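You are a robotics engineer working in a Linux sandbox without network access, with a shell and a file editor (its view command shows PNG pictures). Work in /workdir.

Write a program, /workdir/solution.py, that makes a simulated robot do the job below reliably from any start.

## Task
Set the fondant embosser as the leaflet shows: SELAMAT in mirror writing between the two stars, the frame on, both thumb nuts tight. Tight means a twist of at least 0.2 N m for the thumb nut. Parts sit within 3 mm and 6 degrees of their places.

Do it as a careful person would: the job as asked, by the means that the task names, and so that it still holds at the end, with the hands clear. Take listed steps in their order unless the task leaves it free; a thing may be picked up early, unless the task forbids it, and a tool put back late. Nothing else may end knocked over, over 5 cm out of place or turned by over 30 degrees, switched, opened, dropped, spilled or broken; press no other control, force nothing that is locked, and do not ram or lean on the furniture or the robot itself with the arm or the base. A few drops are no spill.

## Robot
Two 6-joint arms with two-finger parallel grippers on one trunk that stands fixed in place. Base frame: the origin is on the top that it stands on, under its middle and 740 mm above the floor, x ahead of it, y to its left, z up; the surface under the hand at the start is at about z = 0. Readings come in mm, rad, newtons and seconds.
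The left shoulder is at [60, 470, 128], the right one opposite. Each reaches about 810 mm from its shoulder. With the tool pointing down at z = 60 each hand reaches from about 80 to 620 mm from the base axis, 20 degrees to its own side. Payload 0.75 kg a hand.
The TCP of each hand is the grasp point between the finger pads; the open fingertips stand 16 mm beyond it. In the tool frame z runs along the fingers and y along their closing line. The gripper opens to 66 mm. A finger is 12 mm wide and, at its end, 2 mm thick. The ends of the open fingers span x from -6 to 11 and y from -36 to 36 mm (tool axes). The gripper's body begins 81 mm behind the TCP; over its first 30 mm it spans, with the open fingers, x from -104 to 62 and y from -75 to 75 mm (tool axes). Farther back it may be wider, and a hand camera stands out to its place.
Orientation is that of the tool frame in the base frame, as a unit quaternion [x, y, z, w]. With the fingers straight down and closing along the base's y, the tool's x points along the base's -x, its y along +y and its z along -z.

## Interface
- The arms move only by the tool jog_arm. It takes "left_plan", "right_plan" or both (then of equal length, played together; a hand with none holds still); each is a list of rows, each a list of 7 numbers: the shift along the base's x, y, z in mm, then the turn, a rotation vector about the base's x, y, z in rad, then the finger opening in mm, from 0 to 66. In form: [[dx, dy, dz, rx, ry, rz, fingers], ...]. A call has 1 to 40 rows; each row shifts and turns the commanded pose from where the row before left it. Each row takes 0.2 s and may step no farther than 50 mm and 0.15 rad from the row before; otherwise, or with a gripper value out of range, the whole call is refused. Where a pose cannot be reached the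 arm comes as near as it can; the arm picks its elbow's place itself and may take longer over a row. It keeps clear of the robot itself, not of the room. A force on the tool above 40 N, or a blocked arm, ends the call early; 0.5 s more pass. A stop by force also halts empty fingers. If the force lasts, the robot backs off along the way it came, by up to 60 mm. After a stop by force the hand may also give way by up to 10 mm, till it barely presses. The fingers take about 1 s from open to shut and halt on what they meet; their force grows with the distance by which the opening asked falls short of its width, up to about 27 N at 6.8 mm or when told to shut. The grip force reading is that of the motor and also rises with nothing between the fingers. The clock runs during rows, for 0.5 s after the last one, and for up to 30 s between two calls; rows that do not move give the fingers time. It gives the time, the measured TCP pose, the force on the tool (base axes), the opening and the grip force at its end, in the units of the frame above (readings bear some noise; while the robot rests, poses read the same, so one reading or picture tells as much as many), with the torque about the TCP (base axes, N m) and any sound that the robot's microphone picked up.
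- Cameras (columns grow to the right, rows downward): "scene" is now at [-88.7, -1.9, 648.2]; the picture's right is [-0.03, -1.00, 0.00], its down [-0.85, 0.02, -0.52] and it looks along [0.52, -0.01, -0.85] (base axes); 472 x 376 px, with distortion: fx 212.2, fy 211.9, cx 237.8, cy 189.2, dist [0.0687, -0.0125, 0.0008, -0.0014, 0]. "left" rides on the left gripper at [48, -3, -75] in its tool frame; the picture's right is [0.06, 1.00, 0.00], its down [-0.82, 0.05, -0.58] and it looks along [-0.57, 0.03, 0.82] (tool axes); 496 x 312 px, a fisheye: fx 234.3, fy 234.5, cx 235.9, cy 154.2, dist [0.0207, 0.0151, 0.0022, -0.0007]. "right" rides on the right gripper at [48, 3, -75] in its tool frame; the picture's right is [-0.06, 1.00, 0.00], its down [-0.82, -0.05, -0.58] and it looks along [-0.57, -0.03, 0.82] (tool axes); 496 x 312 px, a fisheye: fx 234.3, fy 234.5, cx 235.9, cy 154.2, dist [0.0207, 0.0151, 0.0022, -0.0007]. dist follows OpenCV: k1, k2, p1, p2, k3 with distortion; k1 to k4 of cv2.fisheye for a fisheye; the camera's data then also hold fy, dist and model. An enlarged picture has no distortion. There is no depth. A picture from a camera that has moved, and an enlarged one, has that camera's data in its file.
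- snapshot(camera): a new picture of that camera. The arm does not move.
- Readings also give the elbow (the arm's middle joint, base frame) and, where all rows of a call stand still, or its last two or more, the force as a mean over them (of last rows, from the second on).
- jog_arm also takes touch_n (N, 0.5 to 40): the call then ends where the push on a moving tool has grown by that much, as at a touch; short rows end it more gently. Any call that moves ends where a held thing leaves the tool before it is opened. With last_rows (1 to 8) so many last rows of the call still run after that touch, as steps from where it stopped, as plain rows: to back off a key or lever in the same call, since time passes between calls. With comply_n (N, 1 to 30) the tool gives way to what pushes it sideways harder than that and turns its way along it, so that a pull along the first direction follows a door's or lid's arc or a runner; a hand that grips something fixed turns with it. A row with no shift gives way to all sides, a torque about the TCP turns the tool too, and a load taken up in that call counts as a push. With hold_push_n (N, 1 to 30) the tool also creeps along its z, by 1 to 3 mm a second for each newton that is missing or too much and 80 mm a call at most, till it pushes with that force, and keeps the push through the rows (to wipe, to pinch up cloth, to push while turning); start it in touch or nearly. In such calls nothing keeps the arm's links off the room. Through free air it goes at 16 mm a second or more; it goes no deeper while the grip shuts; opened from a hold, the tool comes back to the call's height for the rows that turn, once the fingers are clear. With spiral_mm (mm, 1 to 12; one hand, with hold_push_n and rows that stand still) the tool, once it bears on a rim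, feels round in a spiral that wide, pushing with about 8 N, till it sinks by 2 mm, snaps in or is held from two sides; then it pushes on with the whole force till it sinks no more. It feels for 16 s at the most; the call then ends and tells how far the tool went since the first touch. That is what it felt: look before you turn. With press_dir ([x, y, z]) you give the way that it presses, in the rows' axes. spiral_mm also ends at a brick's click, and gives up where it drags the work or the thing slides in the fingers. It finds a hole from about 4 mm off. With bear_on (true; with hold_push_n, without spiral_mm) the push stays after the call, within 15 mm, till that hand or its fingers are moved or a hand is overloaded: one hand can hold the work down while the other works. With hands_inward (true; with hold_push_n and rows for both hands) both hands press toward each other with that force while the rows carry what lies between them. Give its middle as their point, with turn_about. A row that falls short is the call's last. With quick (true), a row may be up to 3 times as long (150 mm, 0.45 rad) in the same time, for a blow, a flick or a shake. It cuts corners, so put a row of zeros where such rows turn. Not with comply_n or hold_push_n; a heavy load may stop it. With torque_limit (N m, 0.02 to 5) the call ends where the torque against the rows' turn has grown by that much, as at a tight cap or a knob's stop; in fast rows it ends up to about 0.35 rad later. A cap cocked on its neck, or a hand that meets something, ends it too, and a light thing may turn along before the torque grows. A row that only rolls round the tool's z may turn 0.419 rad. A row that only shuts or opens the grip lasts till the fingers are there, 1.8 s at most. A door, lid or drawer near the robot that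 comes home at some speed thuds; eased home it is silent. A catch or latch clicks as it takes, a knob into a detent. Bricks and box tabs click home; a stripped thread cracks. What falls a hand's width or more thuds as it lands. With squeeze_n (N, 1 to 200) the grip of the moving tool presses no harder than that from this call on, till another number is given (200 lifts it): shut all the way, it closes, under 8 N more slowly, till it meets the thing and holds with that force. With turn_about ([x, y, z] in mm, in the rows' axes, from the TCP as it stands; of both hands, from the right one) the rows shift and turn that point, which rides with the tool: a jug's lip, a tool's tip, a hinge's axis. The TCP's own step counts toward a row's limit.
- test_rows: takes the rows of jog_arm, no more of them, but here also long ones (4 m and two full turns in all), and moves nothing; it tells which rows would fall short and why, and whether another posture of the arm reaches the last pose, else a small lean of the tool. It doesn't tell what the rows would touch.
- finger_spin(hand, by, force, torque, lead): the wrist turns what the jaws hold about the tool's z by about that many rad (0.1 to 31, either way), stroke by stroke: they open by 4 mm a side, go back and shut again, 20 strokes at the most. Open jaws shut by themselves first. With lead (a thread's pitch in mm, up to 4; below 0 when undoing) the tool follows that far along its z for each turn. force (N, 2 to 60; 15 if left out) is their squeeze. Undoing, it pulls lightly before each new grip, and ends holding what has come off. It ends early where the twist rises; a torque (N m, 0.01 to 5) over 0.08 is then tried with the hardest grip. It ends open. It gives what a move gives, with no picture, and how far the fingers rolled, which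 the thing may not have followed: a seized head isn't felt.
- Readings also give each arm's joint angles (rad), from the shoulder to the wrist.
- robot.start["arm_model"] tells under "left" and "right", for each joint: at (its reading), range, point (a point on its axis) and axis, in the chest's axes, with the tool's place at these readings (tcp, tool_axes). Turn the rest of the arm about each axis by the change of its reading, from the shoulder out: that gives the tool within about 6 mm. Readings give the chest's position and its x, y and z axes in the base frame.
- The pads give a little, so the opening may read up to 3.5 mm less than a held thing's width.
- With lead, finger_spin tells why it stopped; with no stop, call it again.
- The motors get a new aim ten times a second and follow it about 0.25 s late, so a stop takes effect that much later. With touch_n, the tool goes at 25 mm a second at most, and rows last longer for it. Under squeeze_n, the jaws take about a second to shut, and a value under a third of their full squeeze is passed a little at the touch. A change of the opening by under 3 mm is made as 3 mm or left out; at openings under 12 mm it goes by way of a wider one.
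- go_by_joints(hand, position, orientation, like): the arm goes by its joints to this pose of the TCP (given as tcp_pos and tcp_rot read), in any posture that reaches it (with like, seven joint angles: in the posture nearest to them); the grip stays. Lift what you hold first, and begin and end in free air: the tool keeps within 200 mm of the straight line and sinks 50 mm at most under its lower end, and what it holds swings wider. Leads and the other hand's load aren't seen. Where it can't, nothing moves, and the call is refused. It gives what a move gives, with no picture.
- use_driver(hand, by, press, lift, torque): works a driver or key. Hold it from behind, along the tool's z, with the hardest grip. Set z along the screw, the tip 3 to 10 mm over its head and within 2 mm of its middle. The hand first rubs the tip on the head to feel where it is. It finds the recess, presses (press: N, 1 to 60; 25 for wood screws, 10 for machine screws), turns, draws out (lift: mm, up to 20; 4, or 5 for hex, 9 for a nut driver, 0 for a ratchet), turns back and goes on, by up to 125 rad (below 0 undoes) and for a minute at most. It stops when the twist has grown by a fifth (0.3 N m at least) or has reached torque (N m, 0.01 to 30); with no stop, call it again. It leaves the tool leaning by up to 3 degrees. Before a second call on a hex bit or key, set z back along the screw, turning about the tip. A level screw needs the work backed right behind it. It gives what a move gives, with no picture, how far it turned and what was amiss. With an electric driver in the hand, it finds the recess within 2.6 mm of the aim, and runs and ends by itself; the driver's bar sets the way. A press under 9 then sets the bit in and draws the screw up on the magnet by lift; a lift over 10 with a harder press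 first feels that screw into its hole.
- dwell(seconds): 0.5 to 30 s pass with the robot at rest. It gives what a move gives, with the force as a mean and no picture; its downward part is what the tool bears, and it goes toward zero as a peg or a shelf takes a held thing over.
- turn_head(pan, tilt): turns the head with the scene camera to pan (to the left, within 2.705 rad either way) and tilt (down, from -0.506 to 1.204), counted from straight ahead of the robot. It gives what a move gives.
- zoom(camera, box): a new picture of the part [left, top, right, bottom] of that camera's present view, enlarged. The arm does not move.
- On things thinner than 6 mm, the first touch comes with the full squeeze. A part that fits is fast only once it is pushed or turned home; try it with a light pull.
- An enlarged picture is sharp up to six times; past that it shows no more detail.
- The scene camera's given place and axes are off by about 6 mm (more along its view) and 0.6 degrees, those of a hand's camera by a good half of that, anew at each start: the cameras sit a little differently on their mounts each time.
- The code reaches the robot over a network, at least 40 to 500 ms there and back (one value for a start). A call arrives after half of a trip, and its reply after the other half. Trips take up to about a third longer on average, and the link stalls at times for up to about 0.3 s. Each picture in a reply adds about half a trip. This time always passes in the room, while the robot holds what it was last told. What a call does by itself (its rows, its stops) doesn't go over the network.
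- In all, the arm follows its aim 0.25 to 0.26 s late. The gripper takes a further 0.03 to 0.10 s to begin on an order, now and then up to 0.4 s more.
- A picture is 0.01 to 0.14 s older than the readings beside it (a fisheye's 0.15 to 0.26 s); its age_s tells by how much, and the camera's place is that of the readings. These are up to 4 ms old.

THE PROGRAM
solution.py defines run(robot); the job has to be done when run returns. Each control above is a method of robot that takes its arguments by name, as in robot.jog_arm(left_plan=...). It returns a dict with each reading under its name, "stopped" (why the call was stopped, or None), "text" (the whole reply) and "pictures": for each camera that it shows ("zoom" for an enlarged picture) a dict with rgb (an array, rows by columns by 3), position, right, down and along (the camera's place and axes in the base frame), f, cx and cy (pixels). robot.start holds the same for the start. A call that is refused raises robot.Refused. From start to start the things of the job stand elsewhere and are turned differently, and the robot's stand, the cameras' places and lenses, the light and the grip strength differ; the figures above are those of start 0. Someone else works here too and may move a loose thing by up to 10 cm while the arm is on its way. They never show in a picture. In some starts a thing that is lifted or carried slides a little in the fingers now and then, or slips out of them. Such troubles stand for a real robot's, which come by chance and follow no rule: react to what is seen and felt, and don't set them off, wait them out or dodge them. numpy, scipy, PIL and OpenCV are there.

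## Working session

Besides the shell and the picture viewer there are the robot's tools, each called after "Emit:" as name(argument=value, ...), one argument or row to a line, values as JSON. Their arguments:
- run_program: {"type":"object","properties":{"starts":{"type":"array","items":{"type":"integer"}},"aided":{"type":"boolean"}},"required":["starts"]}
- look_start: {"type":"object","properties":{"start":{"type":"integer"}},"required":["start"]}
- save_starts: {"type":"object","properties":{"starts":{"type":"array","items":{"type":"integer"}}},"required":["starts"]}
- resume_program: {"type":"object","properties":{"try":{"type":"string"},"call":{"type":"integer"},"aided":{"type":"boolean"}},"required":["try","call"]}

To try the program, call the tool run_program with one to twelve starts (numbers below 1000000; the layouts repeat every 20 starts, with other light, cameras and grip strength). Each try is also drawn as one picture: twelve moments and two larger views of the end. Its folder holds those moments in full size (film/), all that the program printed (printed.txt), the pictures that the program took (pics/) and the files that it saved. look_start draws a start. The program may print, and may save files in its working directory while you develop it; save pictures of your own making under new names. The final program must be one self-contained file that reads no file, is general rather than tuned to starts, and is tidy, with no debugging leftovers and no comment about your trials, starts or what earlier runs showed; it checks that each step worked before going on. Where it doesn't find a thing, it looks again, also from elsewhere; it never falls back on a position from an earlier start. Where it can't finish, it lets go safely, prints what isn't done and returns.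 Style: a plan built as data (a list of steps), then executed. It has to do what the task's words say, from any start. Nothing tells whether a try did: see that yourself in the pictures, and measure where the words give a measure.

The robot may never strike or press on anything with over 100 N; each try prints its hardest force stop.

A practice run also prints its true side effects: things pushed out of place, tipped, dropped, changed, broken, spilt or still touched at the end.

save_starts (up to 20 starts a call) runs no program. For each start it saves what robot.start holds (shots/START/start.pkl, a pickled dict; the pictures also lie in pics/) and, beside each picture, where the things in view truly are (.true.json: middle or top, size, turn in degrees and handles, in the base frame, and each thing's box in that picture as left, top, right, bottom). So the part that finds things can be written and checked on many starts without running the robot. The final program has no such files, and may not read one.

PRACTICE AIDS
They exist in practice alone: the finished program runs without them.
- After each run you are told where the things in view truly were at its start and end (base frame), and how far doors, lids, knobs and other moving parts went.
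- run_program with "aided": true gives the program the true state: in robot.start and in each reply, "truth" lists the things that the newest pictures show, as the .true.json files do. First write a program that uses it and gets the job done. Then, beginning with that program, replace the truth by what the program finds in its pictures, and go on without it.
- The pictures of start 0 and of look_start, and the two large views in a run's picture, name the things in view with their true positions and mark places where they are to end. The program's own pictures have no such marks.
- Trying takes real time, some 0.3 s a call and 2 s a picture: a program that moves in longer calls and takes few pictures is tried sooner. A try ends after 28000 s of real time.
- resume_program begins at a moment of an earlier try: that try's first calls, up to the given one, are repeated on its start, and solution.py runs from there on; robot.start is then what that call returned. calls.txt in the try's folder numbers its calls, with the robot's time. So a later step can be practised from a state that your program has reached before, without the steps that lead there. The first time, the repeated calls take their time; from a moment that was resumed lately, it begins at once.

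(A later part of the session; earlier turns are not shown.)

```bash
cd /workdir && cat build.py && cat src/a_geom.py src/d_arm.py
```

```text
import glob,sys
# python3 build.py dev|final [extra files replacing the job]
mode=sys.argv[1]; extra=sys.argv[2:]
parts=[f for f in sorted(glob.glob('/workdir/src/[a-y]_*.py'))]+extra
if mode=='dev': parts.append('/workdir/src/z_debug.py')
s='\n\n\n'.join(open(f).read().strip('\n') for f in parts)+'\n'
import os,json
if mode=='dev': s+='STATIC = %r\n'%(json.load(open('/workdir/shots/%s/pics/000_scene.true.json'%os.environ['S']))['things'][-3:] if 'S' in os.environ else None)
if mode=='final': s=''.join(l for l in s.splitlines(True) if not l.rstrip().endswith('# DBG'))
open('/workdir/solution.py','w').write(s); compile(s,'solution.py','exec'); print(len(s.splitlines()),'lines')
"""Sets the fondant embosser: nine tiles in the leaflet's order, the clamp frame, both thumb nuts.

Lengths are in mm and angles in rad. A pose is a 4 x 4 matrix.
"""
import collections
import copy
import functools
import itertools

import cv2
import numpy as np
from scipy.spatial.transform import Rotation

X, Y, Z = np.eye(3)


# ---------------------------------------------------------------- geometry

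def turn(vector):
    return cv2.Rodrigues(np.array(vector, float))[0]


def turn_of(matrix):
    return Rotation.from_matrix(matrix[:3, :3]).as_rotvec()


def pose(axes=None, at=(0, 0, 0)):
    T = np.eye(4)
    if axes is not None:
        T[:3, :3] = axes
    T[:3, 3] = at
    return T


def flat(x, y, z, yaw=0.0):
    return pose(turn(yaw * Z), (x, y, z))


def inv(T):
    return pose(T[:3, :3].T, -T[:3, :3].T @ T[:3, 3])


def apply(T, points):
    return np.asarray(points, float) @ T[:3, :3].T + T[:3, 3]


def moved(T, step):
    """The pose shifted by step[:3] and turned about its own origin by step[3:], in the outer axes."""
    step = np.r_[step, np.zeros(6 - len(step))]
    return pose(turn(step[3:]) @ T[:3, :3], T[:3, 3] + step[:3])


def raised(T, height):
    return moved(T, (0, 0, height))


def step_between(A, B):
    return np.r_[B[:3, 3] - A[:3, 3], turn_of(B[:3, :3] @ A[:3, :3].T)]


def norm(v):
    return float(np.linalg.norm(v))


def unit(v):
    return np.asarray(v, float) / np.linalg.norm(v, axis=-1, keepdims=True)


def wrap(angle):
    return (angle + np.pi) % (2 * np.pi) - np.pi


def yaw_of(T):
    return float(np.arctan2(T[1, 0] - T[0, 1], T[0, 0] + T[1, 1]))


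def tilt_of(T):
    return float(np.arccos(np.clip(T[2, 2], -1, 1)))


def corners(box):
    return np.array(list(itertools.product(*zip(*box))), float)


def spread(shift, rise, tilt, yaw):
    """The covariance of a step, from how far a pose may be off sideways, up, in tilt and in yaw."""
    return np.diag(np.square([shift, shift, rise, tilt, tilt, yaw]))


def carried(cov, lever):
    """The covariance of a step, taken over to a point that lies by the lever from the first."""
    A = np.eye(6)
    A[:3, 3:] = np.cross(np.eye(3), lever).T
    return A @ cov @ A.T


def box_gap(points, box):
    """How far each point lies outside the box (low corner, high corner); below 0 inside it."""
    out = np.maximum(np.subtract(box[0], points), np.subtract(points, box[1]))
    return np.linalg.norm(np.maximum(out, 0), axis=-1) + np.minimum(out.max(-1), 0)


def ray_hits_box(eye, points, box, margin=0.2):
    """Which of the points the box hides from the eye."""
    ray = points - eye
    ray = np.where(np.abs(ray) < 1e-9, 1e-9, ray)
    a, b = (np.add(box[0], margin) - eye) / ray, (np.subtract(box[1], margin) - eye) / ray
    enter, leave = np.minimum(a, b).max(1), np.maximum(a, b).min(1)
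    return (enter < leave) & (enter < 1) & (leave > 0)
# ---------------------------------------------------------------- an arm with soft joints and untrue readings

JOINTS = [0, 1, 3, 4, 5, 6]
SHOULDER, ELBOW, WRIST, ROLL = 1, 2, 4, 5
PLAY = np.array([2.3, 0, 5, 1.1, 2.3, 2.2]) / 1000
SCATTER = np.array([1.5, 2.5, 3.5, 1.8, 2.5, 2.2]) / 1000
SAG = np.r_[0, 0, -7, 0, 0, 0, 4.6e-5, 2.5e-5, 4.5e-5, np.zeros(6)]
SAG_COV = np.diag(np.square(np.r_[2, 2, 5, 0.02, 0.02, 0.01, 5e-6, 5e-6, 5e-6, SCATTER]))
FAULT_COV = np.diag(np.square([6, 6, 2] + [0.04] * 6 + [1.5] * 3 + [0.007] * 3))
WOBBLE = spread(0.7, 0.7, 0.005, 0.005)
WIDE_BOX = [106, 50, 366, 230]


class Trouble(Exception):
    """A step did not go as planned."""


class Arm:
    """Moves one hand and keeps track of where it truly is.

    Each joint comes to rest short of its aim, so the aim is given a lead. The lead is learnt on the way; it is made
    of an offset of the commanded pose, the sag of shoulder and elbow, friction, and a rest that changes with posture.
    The readings are off by a fault: a shift of the base, an offset of each joint, a shift and turn of the tool.
    The fault is learnt from sights of the bed.
    """

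    def __init__(self, robot, side):
        start = robot.start
        model = start["arm_model"][side]
        chest = pose(np.array(start["chest axes"]).T, start["chest position"])
        self.robot, self.side, self.lens = robot, side, start["pictures"][side]
        self.zero, self.limits = np.array(model["at"])[JOINTS], np.array(model["range"])[JOINTS]
        self.pivots = apply(chest, model["point"])[JOINTS]
        self.axes = unit(np.array(model["axis"])[JOINTS] @ chest[:3, :3].T)
        self.end = chest @ pose(Rotation.from_matrix(np.array(model["tool_axes"]).T).as_matrix(), model["tcp"])
        self.handed = np.sign(self.axes[ROLL] @ self.end[:3, 2])
        self.fault, self.fault_cov, self.sights, self.mount = np.zeros(15), FAULT_COV, [], np.eye(4)
        self.read(start)
        self.aim, self.sag, self.sag_cov, self.opening = self.q, SAG, SAG_COV, 66.0
        self.eye, self.mishaps = inv(self.model(self.q)[0]) @ camera_pose(self.lens), []

    # kinematics

    def model(self, q):
        """The tool's pose at these joint angles, and its step for a turn of each joint."""
        R, at, axes, pivots = np.eye(3), np.zeros(3), [], []
        for axis, pivot, angle in zip(self.axes, self.pivots, q - self.zero):
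            axes.append(R @ axis)
            pivots.append(R @ pivot + at)
            R = R @ turn(axis * angle)
            at = pivots[-1] - R @ pivot
        T = pose(R, at) @ self.end
        return T, np.hstack([np.cross(axes, T[:3, 3] - pivots), axes]).T

    def solve(self, T, q):
        for _ in range(25):
            here, moves = self.model(q)
            change = np.linalg.lstsq(moves, step_between(here, T), rcond=None)[0]
            q = q + change / max(1, np.abs(change).max() / 0.5)
            if np.abs(change).max() < 1e-5:
                return q
        return None

    def tool_at(self, q):
        T = self.model(q + self.fault[3:9])[0] @ pose(turn(self.fault[12:]), self.fault[9:12])
        return moved(T, self.fault[:3])

    @property
    def tool(self):
        return self.tool_at(self.q)

    def joints_for(self, T, near=None):
        """The joint readings at which the tool truly has this pose, or None if it is out of reach."""
        T = moved(T, -self.fault[:3]) @ inv(pose(turn(self.fault[12:]), self.fault[9:12]))
        if near is None:
            out, now = T[:3, 3] - 200 * T[:3, 2] - self.pivots[0], self.pivots[4] - self.pivots[0]
            near = np.array([self.zero[0] + self.axes[0, 2] * wrap(np.arctan2(*out[1::-1]) - np.arctan2(*now[1::-1])),
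                             0.2, 1.25, 0, 1.7, 0])
            near[5] = yaw_of(inv(self.model(near)[0]) @ T)
        q = self.solve(T, near)
        if q is None:
            return None
        q = wrap(q - self.fault[3:9])
        if self.leeway(q) < -0.04 or q[ELBOW] < 0.25 or q[WRIST] < 0.15:
            return None
        return np.clip(q, *(self.limits + (0.04, -0.04)).T)

    def leeway(self, q):
        return min((q - self.limits[:, 0]).min(), (self.limits[:, 1] - q).min())

    def foot_gap(self, q, points):
        """How far these points of the hand keep from the arm's own foot and column."""
        points = apply(self.model(q)[0], points)
        return np.min(np.linalg.norm((points - self.pivots[0])[:, :2], axis=1) - np.where(points[:, 2] < 80, 128, 42))

    # learning the fault

    def fault_moves(self, q):
        T, moves = self.model(q + self.fault[3:9])
        return np.hstack([np.eye(6)[:, :3], moves, np.kron(np.eye(2), T[:3, :3])])

    def doubt(self, point):
        """How far a thing at this point may seem to be off, seen from the hand."""
        moves = self.fault_moves(self.q)
        return carried(2 * (moves @ self.fault_cov @ moves.T + WOBBLE), point - self.tool[:3, 3])

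    def learn(self, fit, true_pose):
        lever = self.tool[:3, 3] - fit.pose[:3, 3]
        seen_from = true_pose @ inv(fit.pose) @ self.tool
        self.sights = [s for s in self.sights if np.abs(s[0] - self.q).max() > 0.06]
        self.sights.append((self.q, seen_from, np.linalg.inv(carried(fit.cov, lever) + WOBBLE)))
        for _ in range(3):
            known = np.linalg.inv(FAULT_COV)
            pull = -known @ self.fault
            for q, tool, weight in self.sights:
                moves = self.fault_moves(q)
                known = known + moves.T @ weight @ moves
                pull = pull + moves.T @ weight @ step_between(self.tool_at(q), tool)
            self.fault_cov = np.linalg.inv(known)
            self.fault = self.fault + self.fault_cov @ pull

    # looking

    def look(self, points=None):
        """An enlarged picture of the points, or else of all round the fingertips."""
        box = WIDE_BOX
        if points is not None:
            box = zoom_box(self.lens, apply(inv(self.tool @ self.mount @ self.eye), points), 110)
        picture = self.robot.zoom(camera=self.side, box=box)["pictures"]["zoom"]
        return View(picture, self.tool @ self.mount @ inv(self.model(self.q)[0]) @ camera_pose(picture))

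    def fingers(self):
        return [apply(self.tool, finger) for finger in finger_points(self.width + 1.5, (-1, 16, 40, 70))]

    def find_fingertips(self, view):
        """Tells from the fingertips in the picture how the camera sits on the hand."""
        fit = view.fit(fingertip_shape(self.width), self.tool, spread(3, 3.5, 0.004, 0.005))
        note("tips", self.side, fit.share, step_between(self.tool, fit.pose))  # DBG
        if fit.share > 0.7:
            self.mount = inv(fit.pose) @ self.tool @ self.mount
        return fit.share > 0.7

    # moving

    def read(self, reply):
        q = np.array(reply[f"{self.side}_joint angles"])[JOINTS]
        T, moves = self.model(q)
        self.q = q + np.linalg.pinv(moves[:3]) @ (reply[f"{self.side}_tcp_pos"] - T[:3, 3])
        self.width, self.twist = reply[f"{self.side}_gripper_width"], -T[:3, 2] @ reply[f"{self.side}_wrist_torque"]

    def jog(self, rows, **limits):
        """Plays the rows. After a stop, or a row out of reach, the aim is no longer where it was sent."""
        reply = self.robot.jog_arm(**{f"{self.side}_plan": rows}, **limits)
        self.read(reply)
        if reply["stopped"] or "out of reach" in reply["text"]:
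            self.forget_aim()
        return reply

    def forget_aim(self):
        self.aim, self.sag, self.sag_cov = self.q, np.r_[np.zeros(6), self.sag[6:]], SAG_COV

    def send(self, aims, rest=2):
        rows, last = [], self.model(self.aim)[0]
        for T in (self.model(q)[0] for q in aims):
            step, last = step_between(last, T), T
            parts = 1 + int(max(norm(step[:3]) / 48, norm(step[3:]) / 0.145))
            rows += [[*(step / parts).tolist(), self.opening]] * parts
        rows += [[0.0] * 6 + [self.opening]] * rest
        self.aim = aims[-1] if len(aims) else self.aim
        for first in range(0, len(rows), 40):
            reply = self.jog(rows[first:first + 40])
            if reply["stopped"]:
                raise Trouble(f"the {self.side} arm stopped: {reply['stopped']}")

    def lead_terms(self, q, way):
        """How each unknown adds to the lead of joints that have come to q this way (1 or -1 for each)."""
        T, moves = self.model(q)
        lever = moves[2] - 100 * np.cross(moves[3:].T, T[:3, 2])[:, 2]
        offset = np.linalg.pinv(moves)
        return np.c_[offset[:, :3], offset[:, 3:] @ T[:3, :3], np.diag(lever)[:, 1:3],
                     np.diag(way * np.abs(lever))[:, SHOULDER], np.eye(6)]

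    def follow(self, path, free=True):
        """Takes the joints along the path. In free air, where they come to rest tells more about their lead."""
        kept = np.r_[np.ones(9), np.full(6, np.exp(-0.1 - norm(path[-1] - self.q) / 0.5))]
        self.sag, self.sag_cov = kept * self.sag, np.outer(kept, kept) * self.sag_cov + (1 - kept ** 2) * SAG_COV
        before = self.q  # DBG
        mark, lead, way, aims = self.q, self.aim - self.q, np.zeros(6), []
        for q in path:
            going = np.abs(q - mark) > 0.0003
            way, mark = np.where(going, np.sign(q - mark), way), np.where(going, q, mark)
            aims.append(q + np.where(way != 0, self.lead_terms(q, way) @ self.sag + way * PLAY, lead))
        if len(aims) == 1:
            aims = [self.aim + part * (aims[0] - self.aim) for part in (0.55, 0.85, 1)]
        self.send(aims)
        record("move", self.side, before, path[-1], way, self.aim, self.q, self.sag, len(path), free)  # DBG
        if free and norm(step_between(self.tool, self.tool_at(path[-1])) * (1, 1, 1, 150, 150, 150)) > 25:
            raise Trouble(f"the {self.side} arm fell short of its place")
        if free:
            terms = self.lead_terms(path[-1], way)[way != 0]
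            doubt = terms @ self.sag_cov @ terms.T + np.diag(SCATTER[way != 0] ** 2)
            gain = self.sag_cov @ terms.T @ np.linalg.inv(doubt)
            self.sag = self.sag + gain @ (path[-1] - self.q)[way != 0]
            self.sag_cov = self.sag_cov - gain @ terms @ self.sag_cov

    def line(self, start, T, stride):
        """Joint angles that take the tool from the start angles to the pose, or near it, in a straight line."""
        near = start if np.abs(step_between(self.tool_at(start), T)[3:]).max() < 0.5 else None
        for _ in range(12):
            goal = self.joints_for(T, near)
            if goal is not None:
                break
            T = moved(T, 4 * unit((self.pivots[0] - T[:3, 3]) * (1, 1, 0)))
        else:
            raise Trouble(f"the {self.side} arm can't reach its place")
        origin = self.tool_at(start)[:3, 3]
        count = 1 + int(1.5 * max(norm(T[:3, 3] - origin) / stride, np.abs(goal - start).max() / 0.16))
        path = []
        for t in (0.5 - 0.5 * np.cos(np.pi * (k + 1) / count) for k in range(count)):
            blend = start + t * (goal - start)
            q = self.joints_for(pose(self.tool_at(blend)[:3, :3], origin + t * (T[:3, 3] - origin)), blend)
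            path.append(blend if q is None else q)
        return path

    def goto(self, *poses, stride=40, free=True):
        path = [self.q]
        for T in poses:
            path += self.line(path[-1], T, stride)
        self.follow(path[1:], free)

    def settle(self, goal, part, slack, above=0.0, tries=7):
        """Nudges the part (a pose in the tool's axes) to where the shoulder alone would lower it onto the goal.

        A joint that moves lands a little off, so only those are moved that gain more than they scatter.
        The slack is what is good enough: sideways, in height, in tilt and in yaw.
        """
        weights = 1 / np.array(slack)[[0, 0, 1, 2, 2, 3]]
        for attempt in range(tries):
            here = self.tool @ part
            moves = self.model(self.q + self.fault[3:9])[1]
            moves[:3] += np.cross(moves[3:].T, here[:3, 3] - self.tool[:3, 3]).T
            miss, options = step_between(here, goal), []
            for chosen in itertools.product((0, 1), repeat=5):
                used = np.insert(chosen, SHOULDER, 1).astype(bool)
                A = weights[:, None] * moves * used
                change = np.linalg.lstsq(A, weights * miss, rcond=None)[0] * used
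                left = norm(weights * miss - A @ change)
                options.append((left ** 2 + 0.5 * np.sum(np.delete(A * SCATTER, SHOULDER, 1) ** 2), left, change))
            change = np.zeros(6) if options[0][1] < 1 else min(options[1:], key=lambda option: option[0])[2]
            change[SHOULDER] = 0
            rise = miss[2] + above - moves[2] @ change
            if abs(rise) > slack[1] * (1 + attempt / 4):
                change[SHOULDER] = rise / moves[2, SHOULDER]
            if not change.any():
                break
            self.follow([self.q + change])
        note("  settle", attempt, options[0][1], step_between(self.tool @ part, goal))  # DBG

    def lower(self, depth):
        """Lowers the tool with the shoulder alone; what it meets on the way is pressed only lightly."""
        change = np.eye(6)[SHOULDER] * -depth / self.model(self.q)[1][2, SHOULDER]
        count = 3 + int(abs(depth) / 3)
        self.follow([self.q + change * (k + 1) / count for k in range(count)], free=False)

    def touch_down(self):
        self.jog([[0.0, 0.0, -8.0, 0.0, 0.0, 0.0, self.opening]] * 20, touch_n=15)

    def wiggle_to(self, T, radius=1.4):
        """Goes slowly to the pose in small circles, so that the load doesn't stay caught on an edge."""
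        path = np.array(self.line(self.q, T, 0.6))
        levers = np.linalg.norm(self.model(self.q)[1][:2, [0, WRIST]], axis=0)
        angles = np.arange(len(path) - 3)[:, None] - (0, np.pi / 2)
        path[:-3, [0, WRIST]] += radius * np.sin(angles) / levers
        self.follow(path, free=False)

    def relax(self):
        """Takes friction's part out of the shoulder's lead, so that the arm won't creep while the wrist rolls."""
        aim = self.aim.copy()
        aim[SHOULDER] = self.q[SHOULDER] + self.lead_terms(self.q, np.zeros(6))[SHOULDER] @ self.sag
        self.send([aim], rest=0)

    @property
    def rolled(self):
        """The angle that the wrist is sent to, counted the way that a nut in the fingers tightens."""
        return self.handed * self.aim[ROLL]

    def roll(self, angle, rows=14, rest=0, **limits):
        """Rolls the wrist alone to this angle, and tells whether a rising twist stopped it."""
        axis, change = self.model(self.aim)[0][:3, 2], angle - self.rolled
        self.aim = self.aim + self.handed * change * np.eye(6)[ROLL]
        plan = [[0.0, 0.0, 0.0, *(axis * change / rows).tolist(), self.opening]] * rows
        plan += [[0.0] * 6 + [self.opening]] * rest
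        reply = self.jog(plan, **limits)
        note("  roll", self.rolled, self.tool[:3, 3], self.width, reply[f"{self.side}_finger_force"], self.twist, [(t["centre"], t["yaw"]) for t in reply.get("truth", []) if "nut" in t["name"] and norm(t["centre"] - self.tool[:3, 3]) < 50])  # DBG
        if reply["stopped"] and "torque" not in reply["stopped"]:
            raise Trouble(f"the {self.side} arm stopped: {reply['stopped']}")
        return bool(reply["stopped"])

    def twist_home(self, wanted):
        """Rolls on in small steps till the twist has grown to what is wanted or the fingers slip; gives the twist."""
        twist, peak, stalls, width = 0, 0, 0, self.width
        for _ in range(14):
            self.roll(self.rolled + 0.04, 2, rest=4)
            steady, twist = (twist + self.twist) / 2, self.twist
            peak, stalls = max(peak, steady), stalls + 1 if peak > max(steady, 0.6 * wanted) else 0
            if peak > wanted or stalls > 2 or self.width < width - 0.9:
                break
        return peak

    def grip(self, opening):
        self.opening = float(opening)
        self.send([], rest=3)
```

```bash
cd /workdir && cat src/g_job.py src/z_debug.py
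```

```text
# ---------------------------------------------------------------- the job

HANDS_FREE, FIRST_LOOK = ("free_hands", "both hands"), ("survey", "the parts")
PLAN = [
    HANDS_FREE,
    FIRST_LOOK,
    ("calibrate", "left"),
    ("calibrate", "right"),
    *[("seat", seat) for seat in TILE_SEATS],
    ("survey", "the row of tiles"),
    ("seat", FRAME_SEAT),
    *[(verb, seat) for seat in NUT_SEATS for verb in ("seat", "tighten")],
    ("survey", "the finished embosser"),
]
PATIENCE = 24
STROKE_END, TWIST_WANTED, TWIST_ENOUGH = 2.7, 0.35, 0.255
OVERTURNED_NUT = pose(turn(np.pi * X), (0, 0, NUT_TOP + COLLAR))


def name_of(step):
    return f"{step[0]} {getattr(step[1], 'name', step[1])}"


class Job:
    def __init__(self, robot):
        self.robot, self.arms = robot, {side: Arm(robot, side) for side in ("left", "right")}
        self.world = World([arm.pivots[0] for arm in self.arms.values()])
        self.surveyor = Surveyor(robot, self.world)
        self.out, self.finished, self.effort = list(self.arms.values()), set(), collections.Counter()
        self.load = self.grip = self.spare = None
        self.misses, self.twists = 0, collections.Counter()

    def open_steps(self):
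        """A part counts as seated only for as long as it is seen to be."""
        return [step for step in PLAN if (self.world.at_seat(step[1]) is None if step[0] == "seat"
                                          else name_of(step) not in self.finished)]

    def next_step(self):
        """The first open step, till patience with it runs out. Only a nut that won't tighten holds nothing up."""
        for step in self.open_steps():
            if self.effort[name_of(step)] < PATIENCE:
                return step
            if step[0] != "tighten":
                break
        return None

    def do(self, step):
        """After a step that fails, the hands are freed and everything is found anew."""
        name = name_of(step)
        note("STEP", name, SPY[0].n, SPY[0].time)  # DBG
        try:
            getattr(self, step[0])(step[1])
            self.finished.add(name)
            self.effort[name] = self.effort[name] + 1 if step[0] == "seat" else 0
        except (Trouble, self.robot.Refused, ValueError, LookupError, cv2.error) as trouble:
            print(f"{name}: {trouble}")
            note("TROUBLE", trouble, "" if isinstance(trouble, Trouble) else __import__("traceback").format_exc())  # DBG
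            for arm in self.out:
                arm.mishaps.append(arm.tool_at(arm.aim))
            self.effort[name] += 3
            self.finished -= {name_of(HANDS_FREE), name_of(FIRST_LOOK)}

    # the steps of the plan

    def free_hands(self, _):
        """Sets down whatever is still held, and parks the arms."""
        for arm in self.out:
            if self.load is not None and arm.opening == 0 and arm.width > 12:
                self.set_aside(arm)
        self.load = None
        self.park()

    def survey(self, _):
        self.park()
        self.surveyor.survey()

    def calibrate(self, side):
        """Shows the hand's camera its own fingertips, and the bed from three sides."""
        arm, way = self.arms[side], 1 if side == "left" else -1
        self.park(but=arm)
        arm.opening, found = 38.0, False
        for x, y, z, yaw in ((0, 120, 190, -way), (-60, 90, 140, 0), (0, 70, 110, way), (-20, 150, 120, -way)):
            arm.goto(self.world.bed @ flat(x, way * y, z, yaw * np.pi / 2) @ pose(DOWN))
            view = arm.look()
            if not found:
                found, view = arm.find_fingertips(view), None
            if found:
                self.see_bed(arm, view or arm.look())
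        if not found:
            raise Trouble("the camera doesn't show the fingertips")

    def seat(self, seat):
        """Takes the part one leg nearer to its seat. A part that is in the way or can't be read is stood up first."""
        world = self.world
        thing, goal = world.next_part(seat), world.bed @ seat.pose
        if thing is None:
            return self.look_round(goal[:3, 3])
        if thing.doubt is not SURE and world.over_bed(*thing.pose[:2, 3]):
            return self.inspect(thing)
        if world.clamped(thing):
            raise Trouble("the part is clamped out of its place")
        leg = first_leg(world, self.arms.values(), thing, goal if thing.kind == seat.kind else None)
        if leg is None and thing.doubt is not SURE:
            return self.inspect(thing)
        if leg is None:
            raise Trouble("no hand can bring the part")
        note("leg", thing.kind, leg.arm.side, leg.last, thing.pose[:3, 3], "tilt", np.degrees(tilt_of(thing.pose)), leg.end[:3, 3], "lean", np.degrees(np.arccos(-leg.grasp.pose[2, 2])), leg.grasp.width)  # DBG
        thing.pose = leg.start
        if not self.pick(leg.arm, thing, leg.grasp):
            return
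        if not leg.last:
            return self.put_down(leg.arm, leg.end)
        self.finished.discard(name_of(("tighten", seat)))
        self.twists[seat.name] = 0
        self.insert(leg.arm, seat, inv(world.bed) @ leg.end)
        self.let_go(leg.arm)
        leg.arm.lower(-5)
        self.see_on_bed(leg.arm, thing, spread(1.5, 3, 0.02, 0.02))
        note("  SEATED", offset_from(goal, thing))  # DBG

    def tighten(self, seat):
        """Runs the nut down, pulls it tight, and sees that it bears on the frame.

        The twist that the wrist feels includes some 0.04 N m of its own friction. Where the fingers slip first, each
        new grip takes the nut a little farther, so less is asked from pull to pull.
        """
        nut = self.world.at_seat(seat)
        arm = self.nearest_arm(nut)
        if norm(arm.tool[:3, 3] - nut.pose[:3, 3]) > 30 and not self.inspect(nut):
            raise Trouble("the nut is gone")
        if self.twists[seat.name] < TWIST_ENOUGH and any(self.run_down(arm, nut) for _ in range(12)):
            for wanted in np.linspace(TWIST_WANTED, TWIST_ENOUGH, 7):
                self.twists[seat.name] = max(self.twists[seat.name], self.pull_tight(arm, nut))
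                if self.twists[seat.name] > wanted:
                    break
        if not self.inspect(nut) or offset_from(self.world.bed @ seat.pose, nut)[2] > 2.5:
            self.twists[seat.name] = 0
        note("  NUT END", offset_from(self.world.bed @ seat.pose, nut))  # DBG
        if self.twists[seat.name] < TWIST_ENOUGH:
            raise Trouble("the nut is not tight on the frame")

    # looking with a hand

    def look_here(self, arm):
        """Seeks what is lacking with the hand's camera, where it is; tells whether anything was found."""
        view, before = arm.look().behind([], arm.fingers()), len(self.world.things)
        record("handview", SPY[0].n, view.camera, cv2.imencode(".png", view.covered)[1], self.world.board, self.world.bed, self.world.leaflet, [(t.kind, t.pose) for t in self.world.things], SPY[0].truth)  # DBG
        self.surveyor.take_in_wood(view)
        self.surveyor.search(view, 1.1)
        return len(self.world.things) > before

    def look_round(self, near):
        """Seeks what is lacking with the hands' cameras, looking across the table, first near this place."""
        stands = [(arm, np.array([x, np.sign(arm.pivots[0][1]) * 190, 170]), way)
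                  for arm in self.arms.values() for x in (240, 400) for way in (-1, 1)]
        for arm, at, way in sorted(stands, key=lambda stand: norm(stand[1] + 130 * stand[2] * Y - near)):
            self.park(but=arm)
            self.travel(arm, flat(*at, way * np.pi / 2) @ pose(DOWN), 66)
            if self.look_here(arm):
                return
        raise Trouble("the part is nowhere to be seen")

    def first_sight(self, arm, thing):
        """Makes sure of a thing from above it. If it isn't there as expected, it is sought, by turns: from here and
        then with the scene camera, or with both hands from elsewhere."""
        at, view = thing.pose[:3, 3], self.look_at(arm, thing)
        try:
            self.see(arm, thing, thing.doubt + arm.doubt(at), view, [OVERTURNED_NUT] * (thing.kind == "nut"))
        except Trouble:
            self.world.things.remove(thing)
            self.misses += 1
            if thing.kind == "frame" or self.misses % 2 and not self.look_here(arm):
                raise
            if not self.misses % 2:
                self.look_round(at)
            return False
        if thing.kind in TILES:
            reading, clear = view.behind([], arm.fingers()).read_glyph(thing.pose, SURE)
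            note("  read", reading.kind, clear)  # DBG
            if clear and (reading.kind != thing.kind or norm(offset_from(reading.pose, thing)[3:]) > 1):
                self.world.rename(thing, reading.kind)
                thing.pose = reading.pose
                self.see(arm, thing, SURE, view)
        return True

    def inspect(self, thing):
        """Takes a close look at how a part lies; tells whether it is there."""
        arm, at = self.nearest_arm(thing), thing.pose[:3, 3]
        self.park(but=arm)
        inward = -np.sign(arm.pivots[0][1]) * np.pi / 2
        self.travel(arm, flat(*at[:2], CLEAR_HEIGHT + 5, yaw_of(self.world.bed) + inward) @ pose(DOWN), 50)
        if not self.first_sight(arm, thing):
            return False
        if self.world.over_bed(*thing.pose[:2, 3]):
            self.see_on_bed(arm, thing, SURE)
        thing.doubt = SURE
        return True

    def see_bed(self, arm, view):
        """The bed's pose as this hand has it; the sight also mends what is known of the arm's fault."""
        bed, (shape, parts) = self.world.bed, self.world.bed_now()
        view = view.behind(self.world.blocks(*parts), arm.fingers())
        fit = view.fit(shape, bed, arm.doubt(bed[:3, 3]), 2 if arm.sights else 10)
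        note("  bed", SPY[0].n, fit.share, step_between(arm.tool, bed @ inv(fit.pose) @ arm.tool))  # DBG
        if fit.share < (0.5 if len(arm.sights) > 3 else 0.6):
            raise Trouble("the bed is not where it was")
        seen = inv(arm.tool) @ fit.pose
        arm.learn(fit, bed)
        if len(arm.sights) > 3:
            self.world.move_bed(arm.tool @ seen)
        return arm.tool @ seen

    def look_at(self, arm, thing):
        return arm.look(apply(thing.pose, corners(np.add(thing.shape.bounds, [[-20], [20]]))))

    def see(self, arm, thing, cov, view=None, other_ways=()):
        """Mends the thing's pose from a picture of the hand's camera; it may also lie in one of the other ways."""
        view = (view or self.look_at(arm, thing)).behind(self.world.covers(thing), arm.fingers())
        fits = [view.fit(thing.shape, thing.pose @ way, cov) for way in (np.eye(4), *other_ways)]
        fit = max(fits, key=lambda fit: fit.share)
        note("  see", thing.kind, SPY[0].n, fit.share, step_between(thing.pose, fit.pose))  # DBG
        if fit.share < 0.58:
            raise Trouble("the part is not where it was")
        thing.pose = fit.pose

    def see_on_bed(self, arm, thing, cov):
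        """Measures the thing against the bed, both in one picture, and gives its pose as this hand has it."""
        view = arm.look()
        self.see(arm, thing, cov, view)
        from_hand = inv(arm.tool) @ thing.pose
        bed = self.see_bed(arm, view)
        thing.pose = self.world.bed @ inv(bed) @ arm.tool @ from_hand
        return arm.tool @ from_hand

    def see_load(self, arm):
        """Measures how the load sits in the fingers, and gives the picture."""
        view = arm.look()
        self.load.pose = arm.tool @ self.grip
        self.see(arm, self.load, spread(2.5, 2.5, 0.04, 0.02), view)
        self.grip = inv(arm.tool) @ self.load.pose
        return view

    # moving

    def nearest_arm(self, thing):
        return min(self.arms.values(), key=lambda arm: norm(arm.pivots[0] - thing.pose[:3, 3]))

    def park(self, but=None):
        for arm in self.out:
            if arm is not but:
                self.travel(arm, flat(300, np.sign(arm.pivots[0][1]) * 390, 300) @ pose(DOWN), 66)
        self.out = [but] if but else []

    def travel(self, arm, end, opening=None):
        """Goes up, across and down to the pose. The fingers change only up there, and the hand turns only away from
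        the leaflet and the trunk."""
        if arm.tool[2, 3] < CLEAR_HEIGHT - 10:
            arm.goto(moved(arm.tool, 20 * way_out(arm.tool)), aloft(arm.tool))
        if opening is not None:
            arm.opening = float(opening)
        high = [arm.tool, end if end[2, 3] >= CLEAR_HEIGHT else aloft(end)]
        farthest = 340 if self.load is not None and self.load.kind == "frame" else 420
        inner = [moved(T, (np.clip(T[0, 3], 200, farthest) - T[0, 3],)) for T in high]
        stops = high[:1]
        for T in (*inner, high[1], end):
            if T is end or norm(step_between(stops[-1], T)) > 3 and arm.joints_for(T) is not None:
                stops.append(T)
        arm.goto(*stops[1:])

    def pick(self, arm, thing, grasp):
        """Looks at the thing from above and from close by, then grips it, unless it lies otherwise than planned."""
        self.park(but=arm)
        planned, kind, was_sure = thing.pose, thing.kind, thing.doubt is SURE
        self.travel(arm, aloft(planned @ grasp.pose), grasp.width + SPARE_OPENING)
        if not self.first_sight(arm, thing):
            return False
        thing.doubt, change = SURE, step_between(planned, thing.pose)
        if norm(change[3:]) > 0.15 or norm(change[:3]) > 7 and not was_sure or thing.kind != kind:
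            return False
        tool = thing.pose @ grasp.pose
        arm.goto(moved(tool, 26 * way_out(tool)), stride=25)
        self.see(arm, thing, SURE)
        tool = thing.pose @ grasp.pose
        arm.settle(moved(tool, 22 * way_out(tool)), np.eye(4), (1.2, 3, 0.025, 0.025), tries=3)
        arm.goto(moved(tool, 1.5 * way_out(tool)), stride=10)
        arm.settle(tool, np.eye(4), (1.3, 1.0, 0.02, 0.03), tries=6)
        self.spare = arm.opening
        arm.grip(0)
        note("  width", arm.width)  # DBG
        if not -4.5 < arm.width - grasp.width < 2:
            arm.grip(self.spare)
            raise Trouble("the fingers missed the part")
        self.load, self.grip, self.misses = thing, inv(arm.tool) @ thing.pose, 0
        self.grip[1, 3] = inv(grasp.pose)[1, 3]
        return True

    def let_go(self, arm):
        self.load.pose = arm.tool @ self.grip
        arm.grip(self.spare)
        self.load = None

    def put_down(self, arm, end):
        thing = self.load
        self.travel(arm, raised(end, 18) @ inv(self.grip))
        self.see_load(arm)
        arm.goto(raised(end, 4) @ inv(self.grip), stride=10)
        arm.settle(end, self.grip, (2.5, 1.5, 0.03, 0.06), above=3, tries=3)
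        arm.lower((arm.tool @ self.grip)[2, 3] - end[2, 3] + 2)
        self.let_go(arm)
        thing.pose = self.world.fallen(thing)
        arm.goto(moved(arm.tool, 20 * way_out(arm.tool)), aloft(arm.tool), stride=25)
        self.see(arm, thing, spread(3, 1.5, 0.01, 0.05))

    def set_aside(self, arm):
        """Lowers the load, as it hangs, onto a free place, or failing that onto what lies below, and lets go."""
        T = arm.tool @ self.grip
        lowest = np.r_[T[:2, 3], apply(T, corners(self.load.shape.bounds))[:, 2].min()]
        ends = [moved(arm.tool, spot + 10 * Z - lowest) for spot in self.world.free_spots(self.load, [arm])]
        ends = [end for end in ends if arm.joints_for(end) is not None]
        if ends and not self.effort[name_of(HANDS_FREE)]:
            self.travel(arm, ends[-1])
            arm.lower(12)
        else:
            arm.touch_down()
        self.let_go(arm)

    def insert(self, arm, seat, place):
        """Lines the load up with its seat, both seen in one picture, and lowers it lightly till it is home.
        Lower down the load is partly hidden, so there it is always sought from how it was held higher up."""
        foot, plain_grip = corners(self.load.shape.bounds)[::2], self.grip
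        self.travel(arm, raised(self.world.bed @ place, seat.rim + seat.hover) @ inv(self.grip))
        for _ in range(14):
            self.grip = plain_grip
            goal = self.see_bed(arm, self.see_load(arm)) @ place
            held = arm.tool @ self.grip
            height, highest = held[2, 3] - goal[2, 3], apply(inv(goal) @ held, foot)[:, 2].max()
            note("  OFF", step_between(goal, held), highest)  # DBG
            if height < seat.home:
                return
            if height > seat.rim + 10:
                plain_grip = self.grip
                arm.goto(raised(goal, seat.rim + 5) @ inv(self.grip), stride=10)
            elif highest > seat.rim - 0.5:
                if height < seat.rim + 2:
                    arm.lower(height - seat.rim - 4)
                arm.settle(raised(goal, seat.rim), self.grip, seat.slack, above=4, tries=6)
                arm.lower((arm.tool @ self.grip)[2, 3] - goal[2, 3] - seat.rim + 5)
            elif highest > max(14, height + 4):
                arm.goto(raised(goal, 19) @ inv(self.grip), stride=5, free=False)
            elif height > 12:
                arm.wiggle_to(raised(goal, 8) @ inv(self.grip))
            elif height > 5:
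                arm.goto(raised(goal, -1) @ inv(self.grip), stride=5, free=False)
            else:
                arm.lower(height + 2)
        raise Trouble("the part doesn't go home")

    # turning a nut

    def take_nut(self, arm, nut, angle, aside):
        """Rolls the open hand to this angle, and shuts it on the nut with the wrist's axis so far aside of it."""
        arm.opening = 39.0
        arm.relax()
        arm.roll(angle)
        self.see(arm, nut, spread(2, 2, 0.01, 0.001), arm.look())
        grasp = pose(DOWN, (aside, 0, NUT_TOP + 1))
        tool = flat(*nut.pose[:3, 3], yaw_of(arm.tool @ inv(grasp))) @ grasp
        note("  NUT", nut.pose[:3, 3], step_between(arm.tool, tool))  # DBG
        if norm(arm.tool[:3, 3] - tool[:3, 3]) > 8:
            arm.goto(raised(tool, 2), stride=10)
        arm.settle(tool, np.eye(4), (0.8, 1.2, 0.025, 0.05), tries=5)
        arm.grip(0)

    def run_down(self, arm, nut):
        """One stroke, as far as the wrist goes; tells whether the nut came to a stop."""
        self.take_nut(arm, nut, -STROKE_END, 0)
        arm.lower(1)
        stopped = arm.roll(STROKE_END, 40, torque_limit=0.15)
        arm.grip(39)
        return stopped

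    def pull_tight(self, arm, nut):
        """A short turn with the middle of the pads, which grips best; gives the twist that it reached."""
        self.take_nut(arm, nut, np.clip(arm.rolled - 0.15, -STROKE_END, STROKE_END - 0.4), 3.3)
        twist = arm.twist_home(TWIST_WANTED)
        arm.grip(39)
        return twist


def run(robot):
    job = Job(robot)
    while step := job.next_step():
        job.do(step)
    job.do(HANDS_FREE)
    undone = [name_of(step) for step in job.open_steps()]
    print(f"Not done: {'; '.join(undone)}" if undone else "The embosser is set.")
import pickle, time
np.set_printoptions(precision=2, suppress=True, linewidth=170)
REC, NOTES = [], open("notes.txt", "w")
def note(*a):
    _print(*[np.round(x, 2) if isinstance(x, float) else np.r_[x[:3], np.degrees(x[3:])] if isinstance(x, np.ndarray) and x.shape == (6,) else x for x in a], file=NOTES, flush=True)
def record(*a):
    REC.append(copy.deepcopy(a))
def dump():
    pickle.dump(REC, open("rec.pkl", "wb"))
class Spy:
    def __init__(s, r): s.r = r; s.start = r.start; s.Refused = r.Refused; s.n = 0; s.pics = 0; s.truth = s.first_truth = r.start.get("truth"); s.time = 0
    def patch(s):
        s.start = dict(s.start); s.start["pictures"] = dict(s.start.get("pictures") or {})
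        for c in ("left", "right", "scene"):
            if c not in s.start["pictures"]: s.start["pictures"][c] = s.snapshot(camera=c)["pictures"][c]
        if STATIC: s.first_truth = STATIC
    def __getattr__(s, name):
        def call(**kw):
            if s.n > MAXCALLS: raise TooLong()
            r = getattr(s.r, name)(**kw); s.n += 1; s.time = r.get("time", s.time)
            if r.get("pictures"): s.pics += 1
            if r.get("truth"): s.truth = r["truth"]
            if r.get("stopped"): note("STOPPED", s.n, name, r["stopped"])
            if name not in ("jog_arm", "zoom", "test_rows"): note("CALL", s.n, name, kw, r["text"][:600].split("time")[0])
            record("call", s.n, name, kw, {k: v for k, v in r.items() if k != "pictures"})
            return r
        return call
_fit = View.fit
def _spied(self, shape, expected, cov, tries=4):
    f = _fit(self, shape, expected, cov, tries)
    name = next((k for k, v in SHAPES.items() if v is shape), "other")
    record("fit", SPY[0].n, name, self.camera, cv2.imencode(".png", self.covered)[1], expected, cov, tuple(f), self.blocks)
    return f
View.fit = _spied
SPY = []
MAXCALLS = 1400
class TooLong(Exception): pass
_run = run
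def run(robot):
    SPY.append(Spy(robot)); t = time.process_time(); SPY[0].patch()
    try:
        _run(SPY[0])
    except TooLong:
        print("TOO LONG")
    finally:
        dump(); print("calls", SPY[0].n, "pictures", SPY[0].pics, "cpu", round(time.process_time() - t))
_print, _said = print, set()
def print(*a):
    line = " ".join(map(str, a))[:150]
    if line not in _said: _print(line)
    _said.add(line)
```

```bash
cd /workdir && cat src/f_survey.py
```

```text
# ---------------------------------------------------------------- finding the parts

FIELD = [(x, y, z) for x, half in ((30, 360), (130, 590), (600, 590)) for y in (-half, half) for z in (0, 40)]
MIDDLE = (325, 0)
PLATE = ((-27, -155, PLATE_TOP), (27, 155, 45))
BEHIND_TRUNK = ((-60, -50, 0), (45, 50, 20))

# The ways in which a part may lie: upright, on its side, upside down, or leaning on something.
# Each has an oddness, and its tilts and spins in degrees.
STANCES = [(0, [(0, 0)]), (1, [(90, 0)]), (1, [(180, 0)]),
           (2, list(itertools.product(range(15, 180, 15), range(0, 180, 15))))]


def largest_patch(mask):
    count, labels, stats, _ = cv2.connectedComponentsWithStats(mask.astype(np.uint8))
    return np.argwhere(labels == 1 + stats[1:, 4].argmax())[:, ::-1] if count > 1 else np.zeros((0, 2), int)


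def along_sight(view, T, length):
    """The covariance of a pose whose distance from the camera may be off by this length."""
    ray = np.r_[length * unit(T[:3, 3] - view.camera[:3, 3]), 0, 0, 0]
    return np.outer(ray, ray)


class Surveyor:
    def __init__(self, robot, world):
        self.robot, self.world, self.correction = robot, world, np.eye(4)

    def survey(self):
        """Finds everything anew with the scene camera."""
        if self.world.board is None:
            self.robot.turn_head(pan=0.0, tilt=1.0)
        self.read_scene(self.panorama())

    def read_scene(self, view):
        world = self.world
        if world.board is None:
            self.find_board(view)
        self.find_bed(view)
        self.take_in_wood(view)
        self.find_leaflet(view)
        known, world.things = {seat.name: world.at_seat(seat) for seat in SEATS}, []
        self.find_frame(view, known[FRAME_SEAT.name])
        for seat in (*NUT_SEATS, *TILE_SEATS):
            self.check_seat(view, seat, known[seat.name])
        self.search(view, 0.72)

    def panorama(self):
        """One large picture of the field, put together from enlarged ones."""
        lens = self.robot.snapshot(camera="scene")["pictures"]["scene"]
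        points, f = apply(inv(camera_pose(lens)), FIELD), 1300
        left, top, right, bottom = zoom_box(lens, points, 0)
        outline = f * points[:, :2] / points[:, 2:]
        origin, size = outline.min(0), np.ptp(outline, axis=0).astype(int).tolist()
        rgb = np.zeros((size[1], size[0], 3), np.uint8)
        for y in np.linspace(top, bottom - 63, 2 + (bottom - top - 64) // 58).astype(int).tolist():
            for x in np.linspace(left, right - 79, 2 + (right - left - 80) // 74).astype(int).tolist():
                part = self.robot.zoom(camera="scene", box=[x, y, x + 79, y + 63])["pictures"]["zoom"]
                scale = f / part["f"]
                warp = np.c_[scale * np.eye(2), -scale * np.array([part["cx"], part["cy"]]) - origin]
                cv2.warpAffine(part["rgb"], warp, size, rgb, cv2.INTER_LINEAR, cv2.BORDER_TRANSPARENT)
        picture = {"rgb": rgb, "f": f, "cx": -origin[0], "cy": -origin[1]}
        record("pano", {**part, **picture, "rgb": cv2.imencode(".png", rgb)[1]}, self.correction, self.world.board, self.world.bed, [(t.kind, t.pose, t.doubt is SURE) for t in self.world.things], SPY[0].truth)  # DBG
        return View(picture, self.correction @ camera_pose(lens))

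    def take_in_wood(self, view):
        """Other colours are told from that of the board."""
        wood = view.region(self.world.board, BOARD) & (self.marked(view).covered == 0)
        if wood.any():
            view.wood = np.median(view.image[wood][::7], 0)

    def marked(self, view):
        """The view with all that is known marked in it. On the bed's plate, only paleness tells nothing."""
        def hulls(blocks):
            return [apply(T, corners(np.add(box, [[-2], [2]]))) for T, box in blocks if T is not None]

        world = self.world
        view = view.behind([], hulls([(world.bed, SHAPES["bed"].bounds)]))
        view = view.behind([], [apply(world.bed, corners(PLATE))], PALE)
        return view.behind([], hulls([(world.leaflet, SHAPES["leaflet"].bounds), (np.eye(4), BEHIND_TRUNK)]
                                     + world.blocks()))

    # the large things

    def find_flat(self, view, shape, z, cov, depths=(0,)):
        """Seeks a large thing that lies at height z anywhere on the table, first as seen from above."""
        top = view.from_above(z + BOARD_TOP)
        found = [guess for yaw in np.arange(-4, 5) * 0.3
                 for guess in top.guesses(shape, flat(*MIDDLE, z, yaw), spread(70, 0.1, 1e-4, 0.12), 3)]
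        fits = [top.fit(shape, T, spread(8, 0.1, 1e-4, 0.03), 2) for _, T in sorted(found, key=lambda f: -f[0])[:8]]
        starts = [moved(fit.pose, depth * view.camera[:3, 2])
                  for fit in sorted(fits, key=lambda fit: -fit.share)[:3] for depth in depths]
        return max((view.fit(shape, T, cov) for T in starts), key=lambda fit: fit.share)

    def level_on(self, view, T, z):
        """Mends the camera's place from a thing that is known to lie level at this height, and gives its pose."""
        level = flat(*T[:2, 3], z, yaw_of(T))
        self.correction, view.camera = (level @ inv(T) @ place for place in (self.correction, view.camera))
        return level

    def find_board(self, view):
        """The board also tells how the camera is tilted; the bed, with its many edges, best tells how far it is."""
        fit = self.find_flat(view, SHAPES["board"], 0, spread(8, 6, 0.012, 0.01), (-30, -15, 0, 15, 30))
        note("board", fit.share, step_between(np.eye(4), fit.pose))  # DBG
        if fit.share < 0.45:
            raise Trouble("the board is nowhere to be seen")
        board = self.level_on(view, fit.pose, 0)
        self.find_bed(view)
        bed = self.world.bed
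        fit = view.fit(SHAPES["bed"], bed, spread(1, 0.5, 0.002, 0.01) + along_sight(view, bed, 12))
        if fit.share > 0.7:
            board = self.level_on(view, fit.pose, BOARD_TOP) @ inv(bed) @ board
            board = self.level_on(view, view.fit(SHAPES["board"], board, spread(3, 0.3, 0.008, 0.01)).pose, 0)
        self.world.board = board

    def find_bed(self, view):
        world, (shape, parts), fit = self.world, self.world.bed_now(), None
        if world.bed is not None:
            covers = [block for thing in world.seated() if thing not in parts for block in thing.blocks]
            fit = view.behind(covers).fit(shape, world.bed, spread(4, 0.5, 0.002, 0.03))
        if fit is None or fit.share < 0.5:
            fit = self.find_flat(view, shape, BOARD_TOP, spread(3, 0.5, 0.002, 0.015))
        note("bed", fit.share, step_between(np.eye(4), fit.pose))  # DBG
        if fit.share < 0.35:
            raise Trouble("the bed is nowhere to be seen")
        world.move_bed(fit.pose)

    def find_leaflet(self, view):
        """The leaflet is the one large white thing off the board; it leans back from its lower edge."""
        self.world.leaflet = None
        top = self.marked(view).from_above(4)
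        white = (top.pale > 0.75) & ~top.region(self.world.board, BOARD)
        white = cv2.morphologyEx(white.astype(np.uint8), cv2.MORPH_CLOSE, np.ones((3, 3)))
        patch = largest_patch(cv2.morphologyEx(white, cv2.MORPH_OPEN, np.ones((3, 27))))
        if len(patch) > 500:
            ends = top.on_level(cv2.approxPolyDP(cv2.convexHull(patch), 3, True), 4)
            a, b = min(zip(ends, np.roll(ends, 1, 0)), key=lambda e: (e[0] + e[1])[0] - norm(e[0] - e[1]))
            T = flat(*(a + b) / 2, np.arctan((a - b)[0] / (b - a)[1])) @ pose(turn(0.35 * Y))
            self.world.leaflet = view.fit(SHAPES["leaflet"], T, spread(15, 0.5, 0.01, 0.02)).pose

    def find_frame(self, view, known):
        """The frame is the one large purple thing. It may lie at any height."""
        leaflet = [apply(T, corners(SHAPES["leaflet"].bounds)) for T in [self.world.leaflet] if T is not None]
        top, fits = view.behind([], leaflet).from_above(30), []
        patch = largest_patch(cv2.erode(np.uint8(top.purple > 0.7), np.ones((3, 3))))
        if len(patch) < 500:
            return
        outline = view.project(top.on_level(cv2.boxPoints(cv2.minAreaRect(patch)), 30))
        for z in (4, 18, 30, 44, 58):
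            ring = view.on_level(outline, z)
            length = max(np.diff(ring, axis=0), key=norm)
            T = flat(*ring.mean(0)[:2], z - FRAME_TOP / 2, np.arctan(-length[0] / (length[1] + 1e-9)))
            fits.append(view.fit(SHAPES["frame"], T, spread(4, 6, 0.08, 0.02)))
        fit = max(fits, key=lambda fit: fit.share)
        note("frame", fit.share, step_between(np.eye(4), fit.pose))  # DBG
        frame = Thing("frame", fit.pose, spread(3, 4, 0.04, 0.01))
        same = known and norm(np.diff(view.project(np.array([known.pose[:3, 3], fit.pose[:3, 3]])), axis=0)) < 14
        if fit.share > 0.4:
            self.world.things.append(known if same else frame)

    # the small things

    def check_seat(self, view, seat, known):
        """A part that a hand has seen seated stays so for as long as this picture agrees."""
        world, goal = self.world, self.world.bed @ seat.pose
        doubt = spread(1, 3 if seat.kind == "nut" else 1, 0.01, 0.015)
        view = view.behind(world.covers(None))
        fit = view.fit(SHAPES[seat.kind], known.pose if known else goal, doubt, 2)
        off = offset_from(goal, Thing(seat.kind, fit.pose))
        if fit.share < 0.5 or norm(off[:2]) > 3 or norm(off[3:]) > 0.09:
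            return
        if seat.kind == "nut":
            agrees = fit.share > 0.6
        else:
            agrees = known is not None or view.read_glyph(fit.pose, doubt, 3)[0].kind == seat.kind
        note("  seat", seat.kind, agrees, fit.share, step_between(goal, fit.pose))  # DBG
        if agrees:
            world.things.append(known or Thing(seat.kind, fit.pose, 4 * doubt))

    def search(self, view, least):
        """Adds the tiles and nuts that the view shows with at least this score; of too many, only the best."""
        world, top = self.world, view.from_above(26)
        grid = top.on_level(np.indices(top.size).T, 26)
        for kind in [kind for kind in ("nut", "?") if world.lacking()[kind] > 0]:
            tried, found = np.uint8(~world.on_table(grid)).reshape(top.covered.shape), []
            for _ in range(world.lacking()[kind] + 3):
                marked = self.marked(view)
                top = marked.from_above(26)
                mask = np.float32(top.amber > 0.6 if kind == "nut" else (top.pale > 0.75) + 2 * (top.purple > 0.6))
                heat = (cv2.GaussianBlur(mask, (0, 0), 5) - 1.2 * cv2.GaussianBlur(mask, (0, 0), 16)) * (tried == 0)
                _, peak, _, pixel = cv2.minMaxLoc(heat)
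                if peak < (0.1 if world.lacking()[kind] > 0 else 0.3):
                    break
                cv2.circle(tried, pixel, 8, 1, -1)
                note("  peak", kind, peak, top.on_level(pixel, 26))  # DBG
                score, thing = self.identify(marked, kind, top.on_level(pixel, 26)[0])
                if score > least:
                    thing.pose = world.resting(thing.shape, thing.pose, view.camera[:3, 3])
                    world.things.append(thing)
                    found.append((score, thing))
            for _, thing in sorted(found, key=lambda f: (f[1].kind != "?", f[0]))[:max(0, -world.lacking()[kind])]:
                world.things.remove(thing)

    def identify(self, view, kind, point):
        """Tries how a tile or nut near this point may lie; gives the way that fits best, and its score."""
        found = []
        dbg = []  # DBG
        middle = view.on_level(view.project(point), self.world.level(*point[:2]) + 14)[0]
        rough, fine = view.close_up(middle, 1), view.close_up(middle, 2)
        for oddness, stances in STANCES:
            poses = [flat(*middle, yaw) @ pose(turn(np.radians(tilt) * X)) @ flat(0, 0, -14, np.radians(spin))
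                     for tilt, spin in stances if kind != "nut" or spin == 0 for yaw in np.arange(-3.14, 3.13, 0.262)]
            guesses = sorted((rough.explains(kind, T, 11) for T in poses), key=lambda guess: -guess[0])
            starts = []
            for _, T in guesses[:4 + len(guesses) // 20]:
                if all(norm(offset_from(other, Thing(kind, T))[3:]) > 0.2 + 0.1 * oddness for other in starts):
                    starts.append(T)
            found += [self.examine(fine, kind, T, oddness) for T in starts[:10]]
            dbg.append(max(found[-len(starts[:10]):], key=lambda f: f[0])[1].dbg)  # DBG
            score, thing = max(found, key=lambda f: f[0])
            if score > 1.33 and thing.kind != "?":
                break
        note("  found", thing.kind, float(score), *dbg)  # DBG
        return score, thing

    def examine(self, view, kind, T, oddness):
        """The part that fits best near this pose, and its score."""
        cov = spread(1.5, 1, 0.12 if oddness > 1 else 0.02, 0.12) + along_sight(view, T, 8)
        reading = view.rate(kind, T, cov)
        if kind != "nut":
            reading, clear = view.read_glyph(reading.pose, cov, 3)
            kind = reading.kind if clear and self.world.lacking()[reading.kind] > 0 else "?"
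        thing = Thing(kind, reading.pose, spread(3, 3, 0.06, 0.06))
        thing.dbg = (kind, round(np.degrees(tilt_of(thing.pose))), round(reading.score, 2), round(100 * np.diff(getattr(view, "rival", (0, 0)))[0]))  # DBG
        return reading.score - 0.06 * oddness, thing
```

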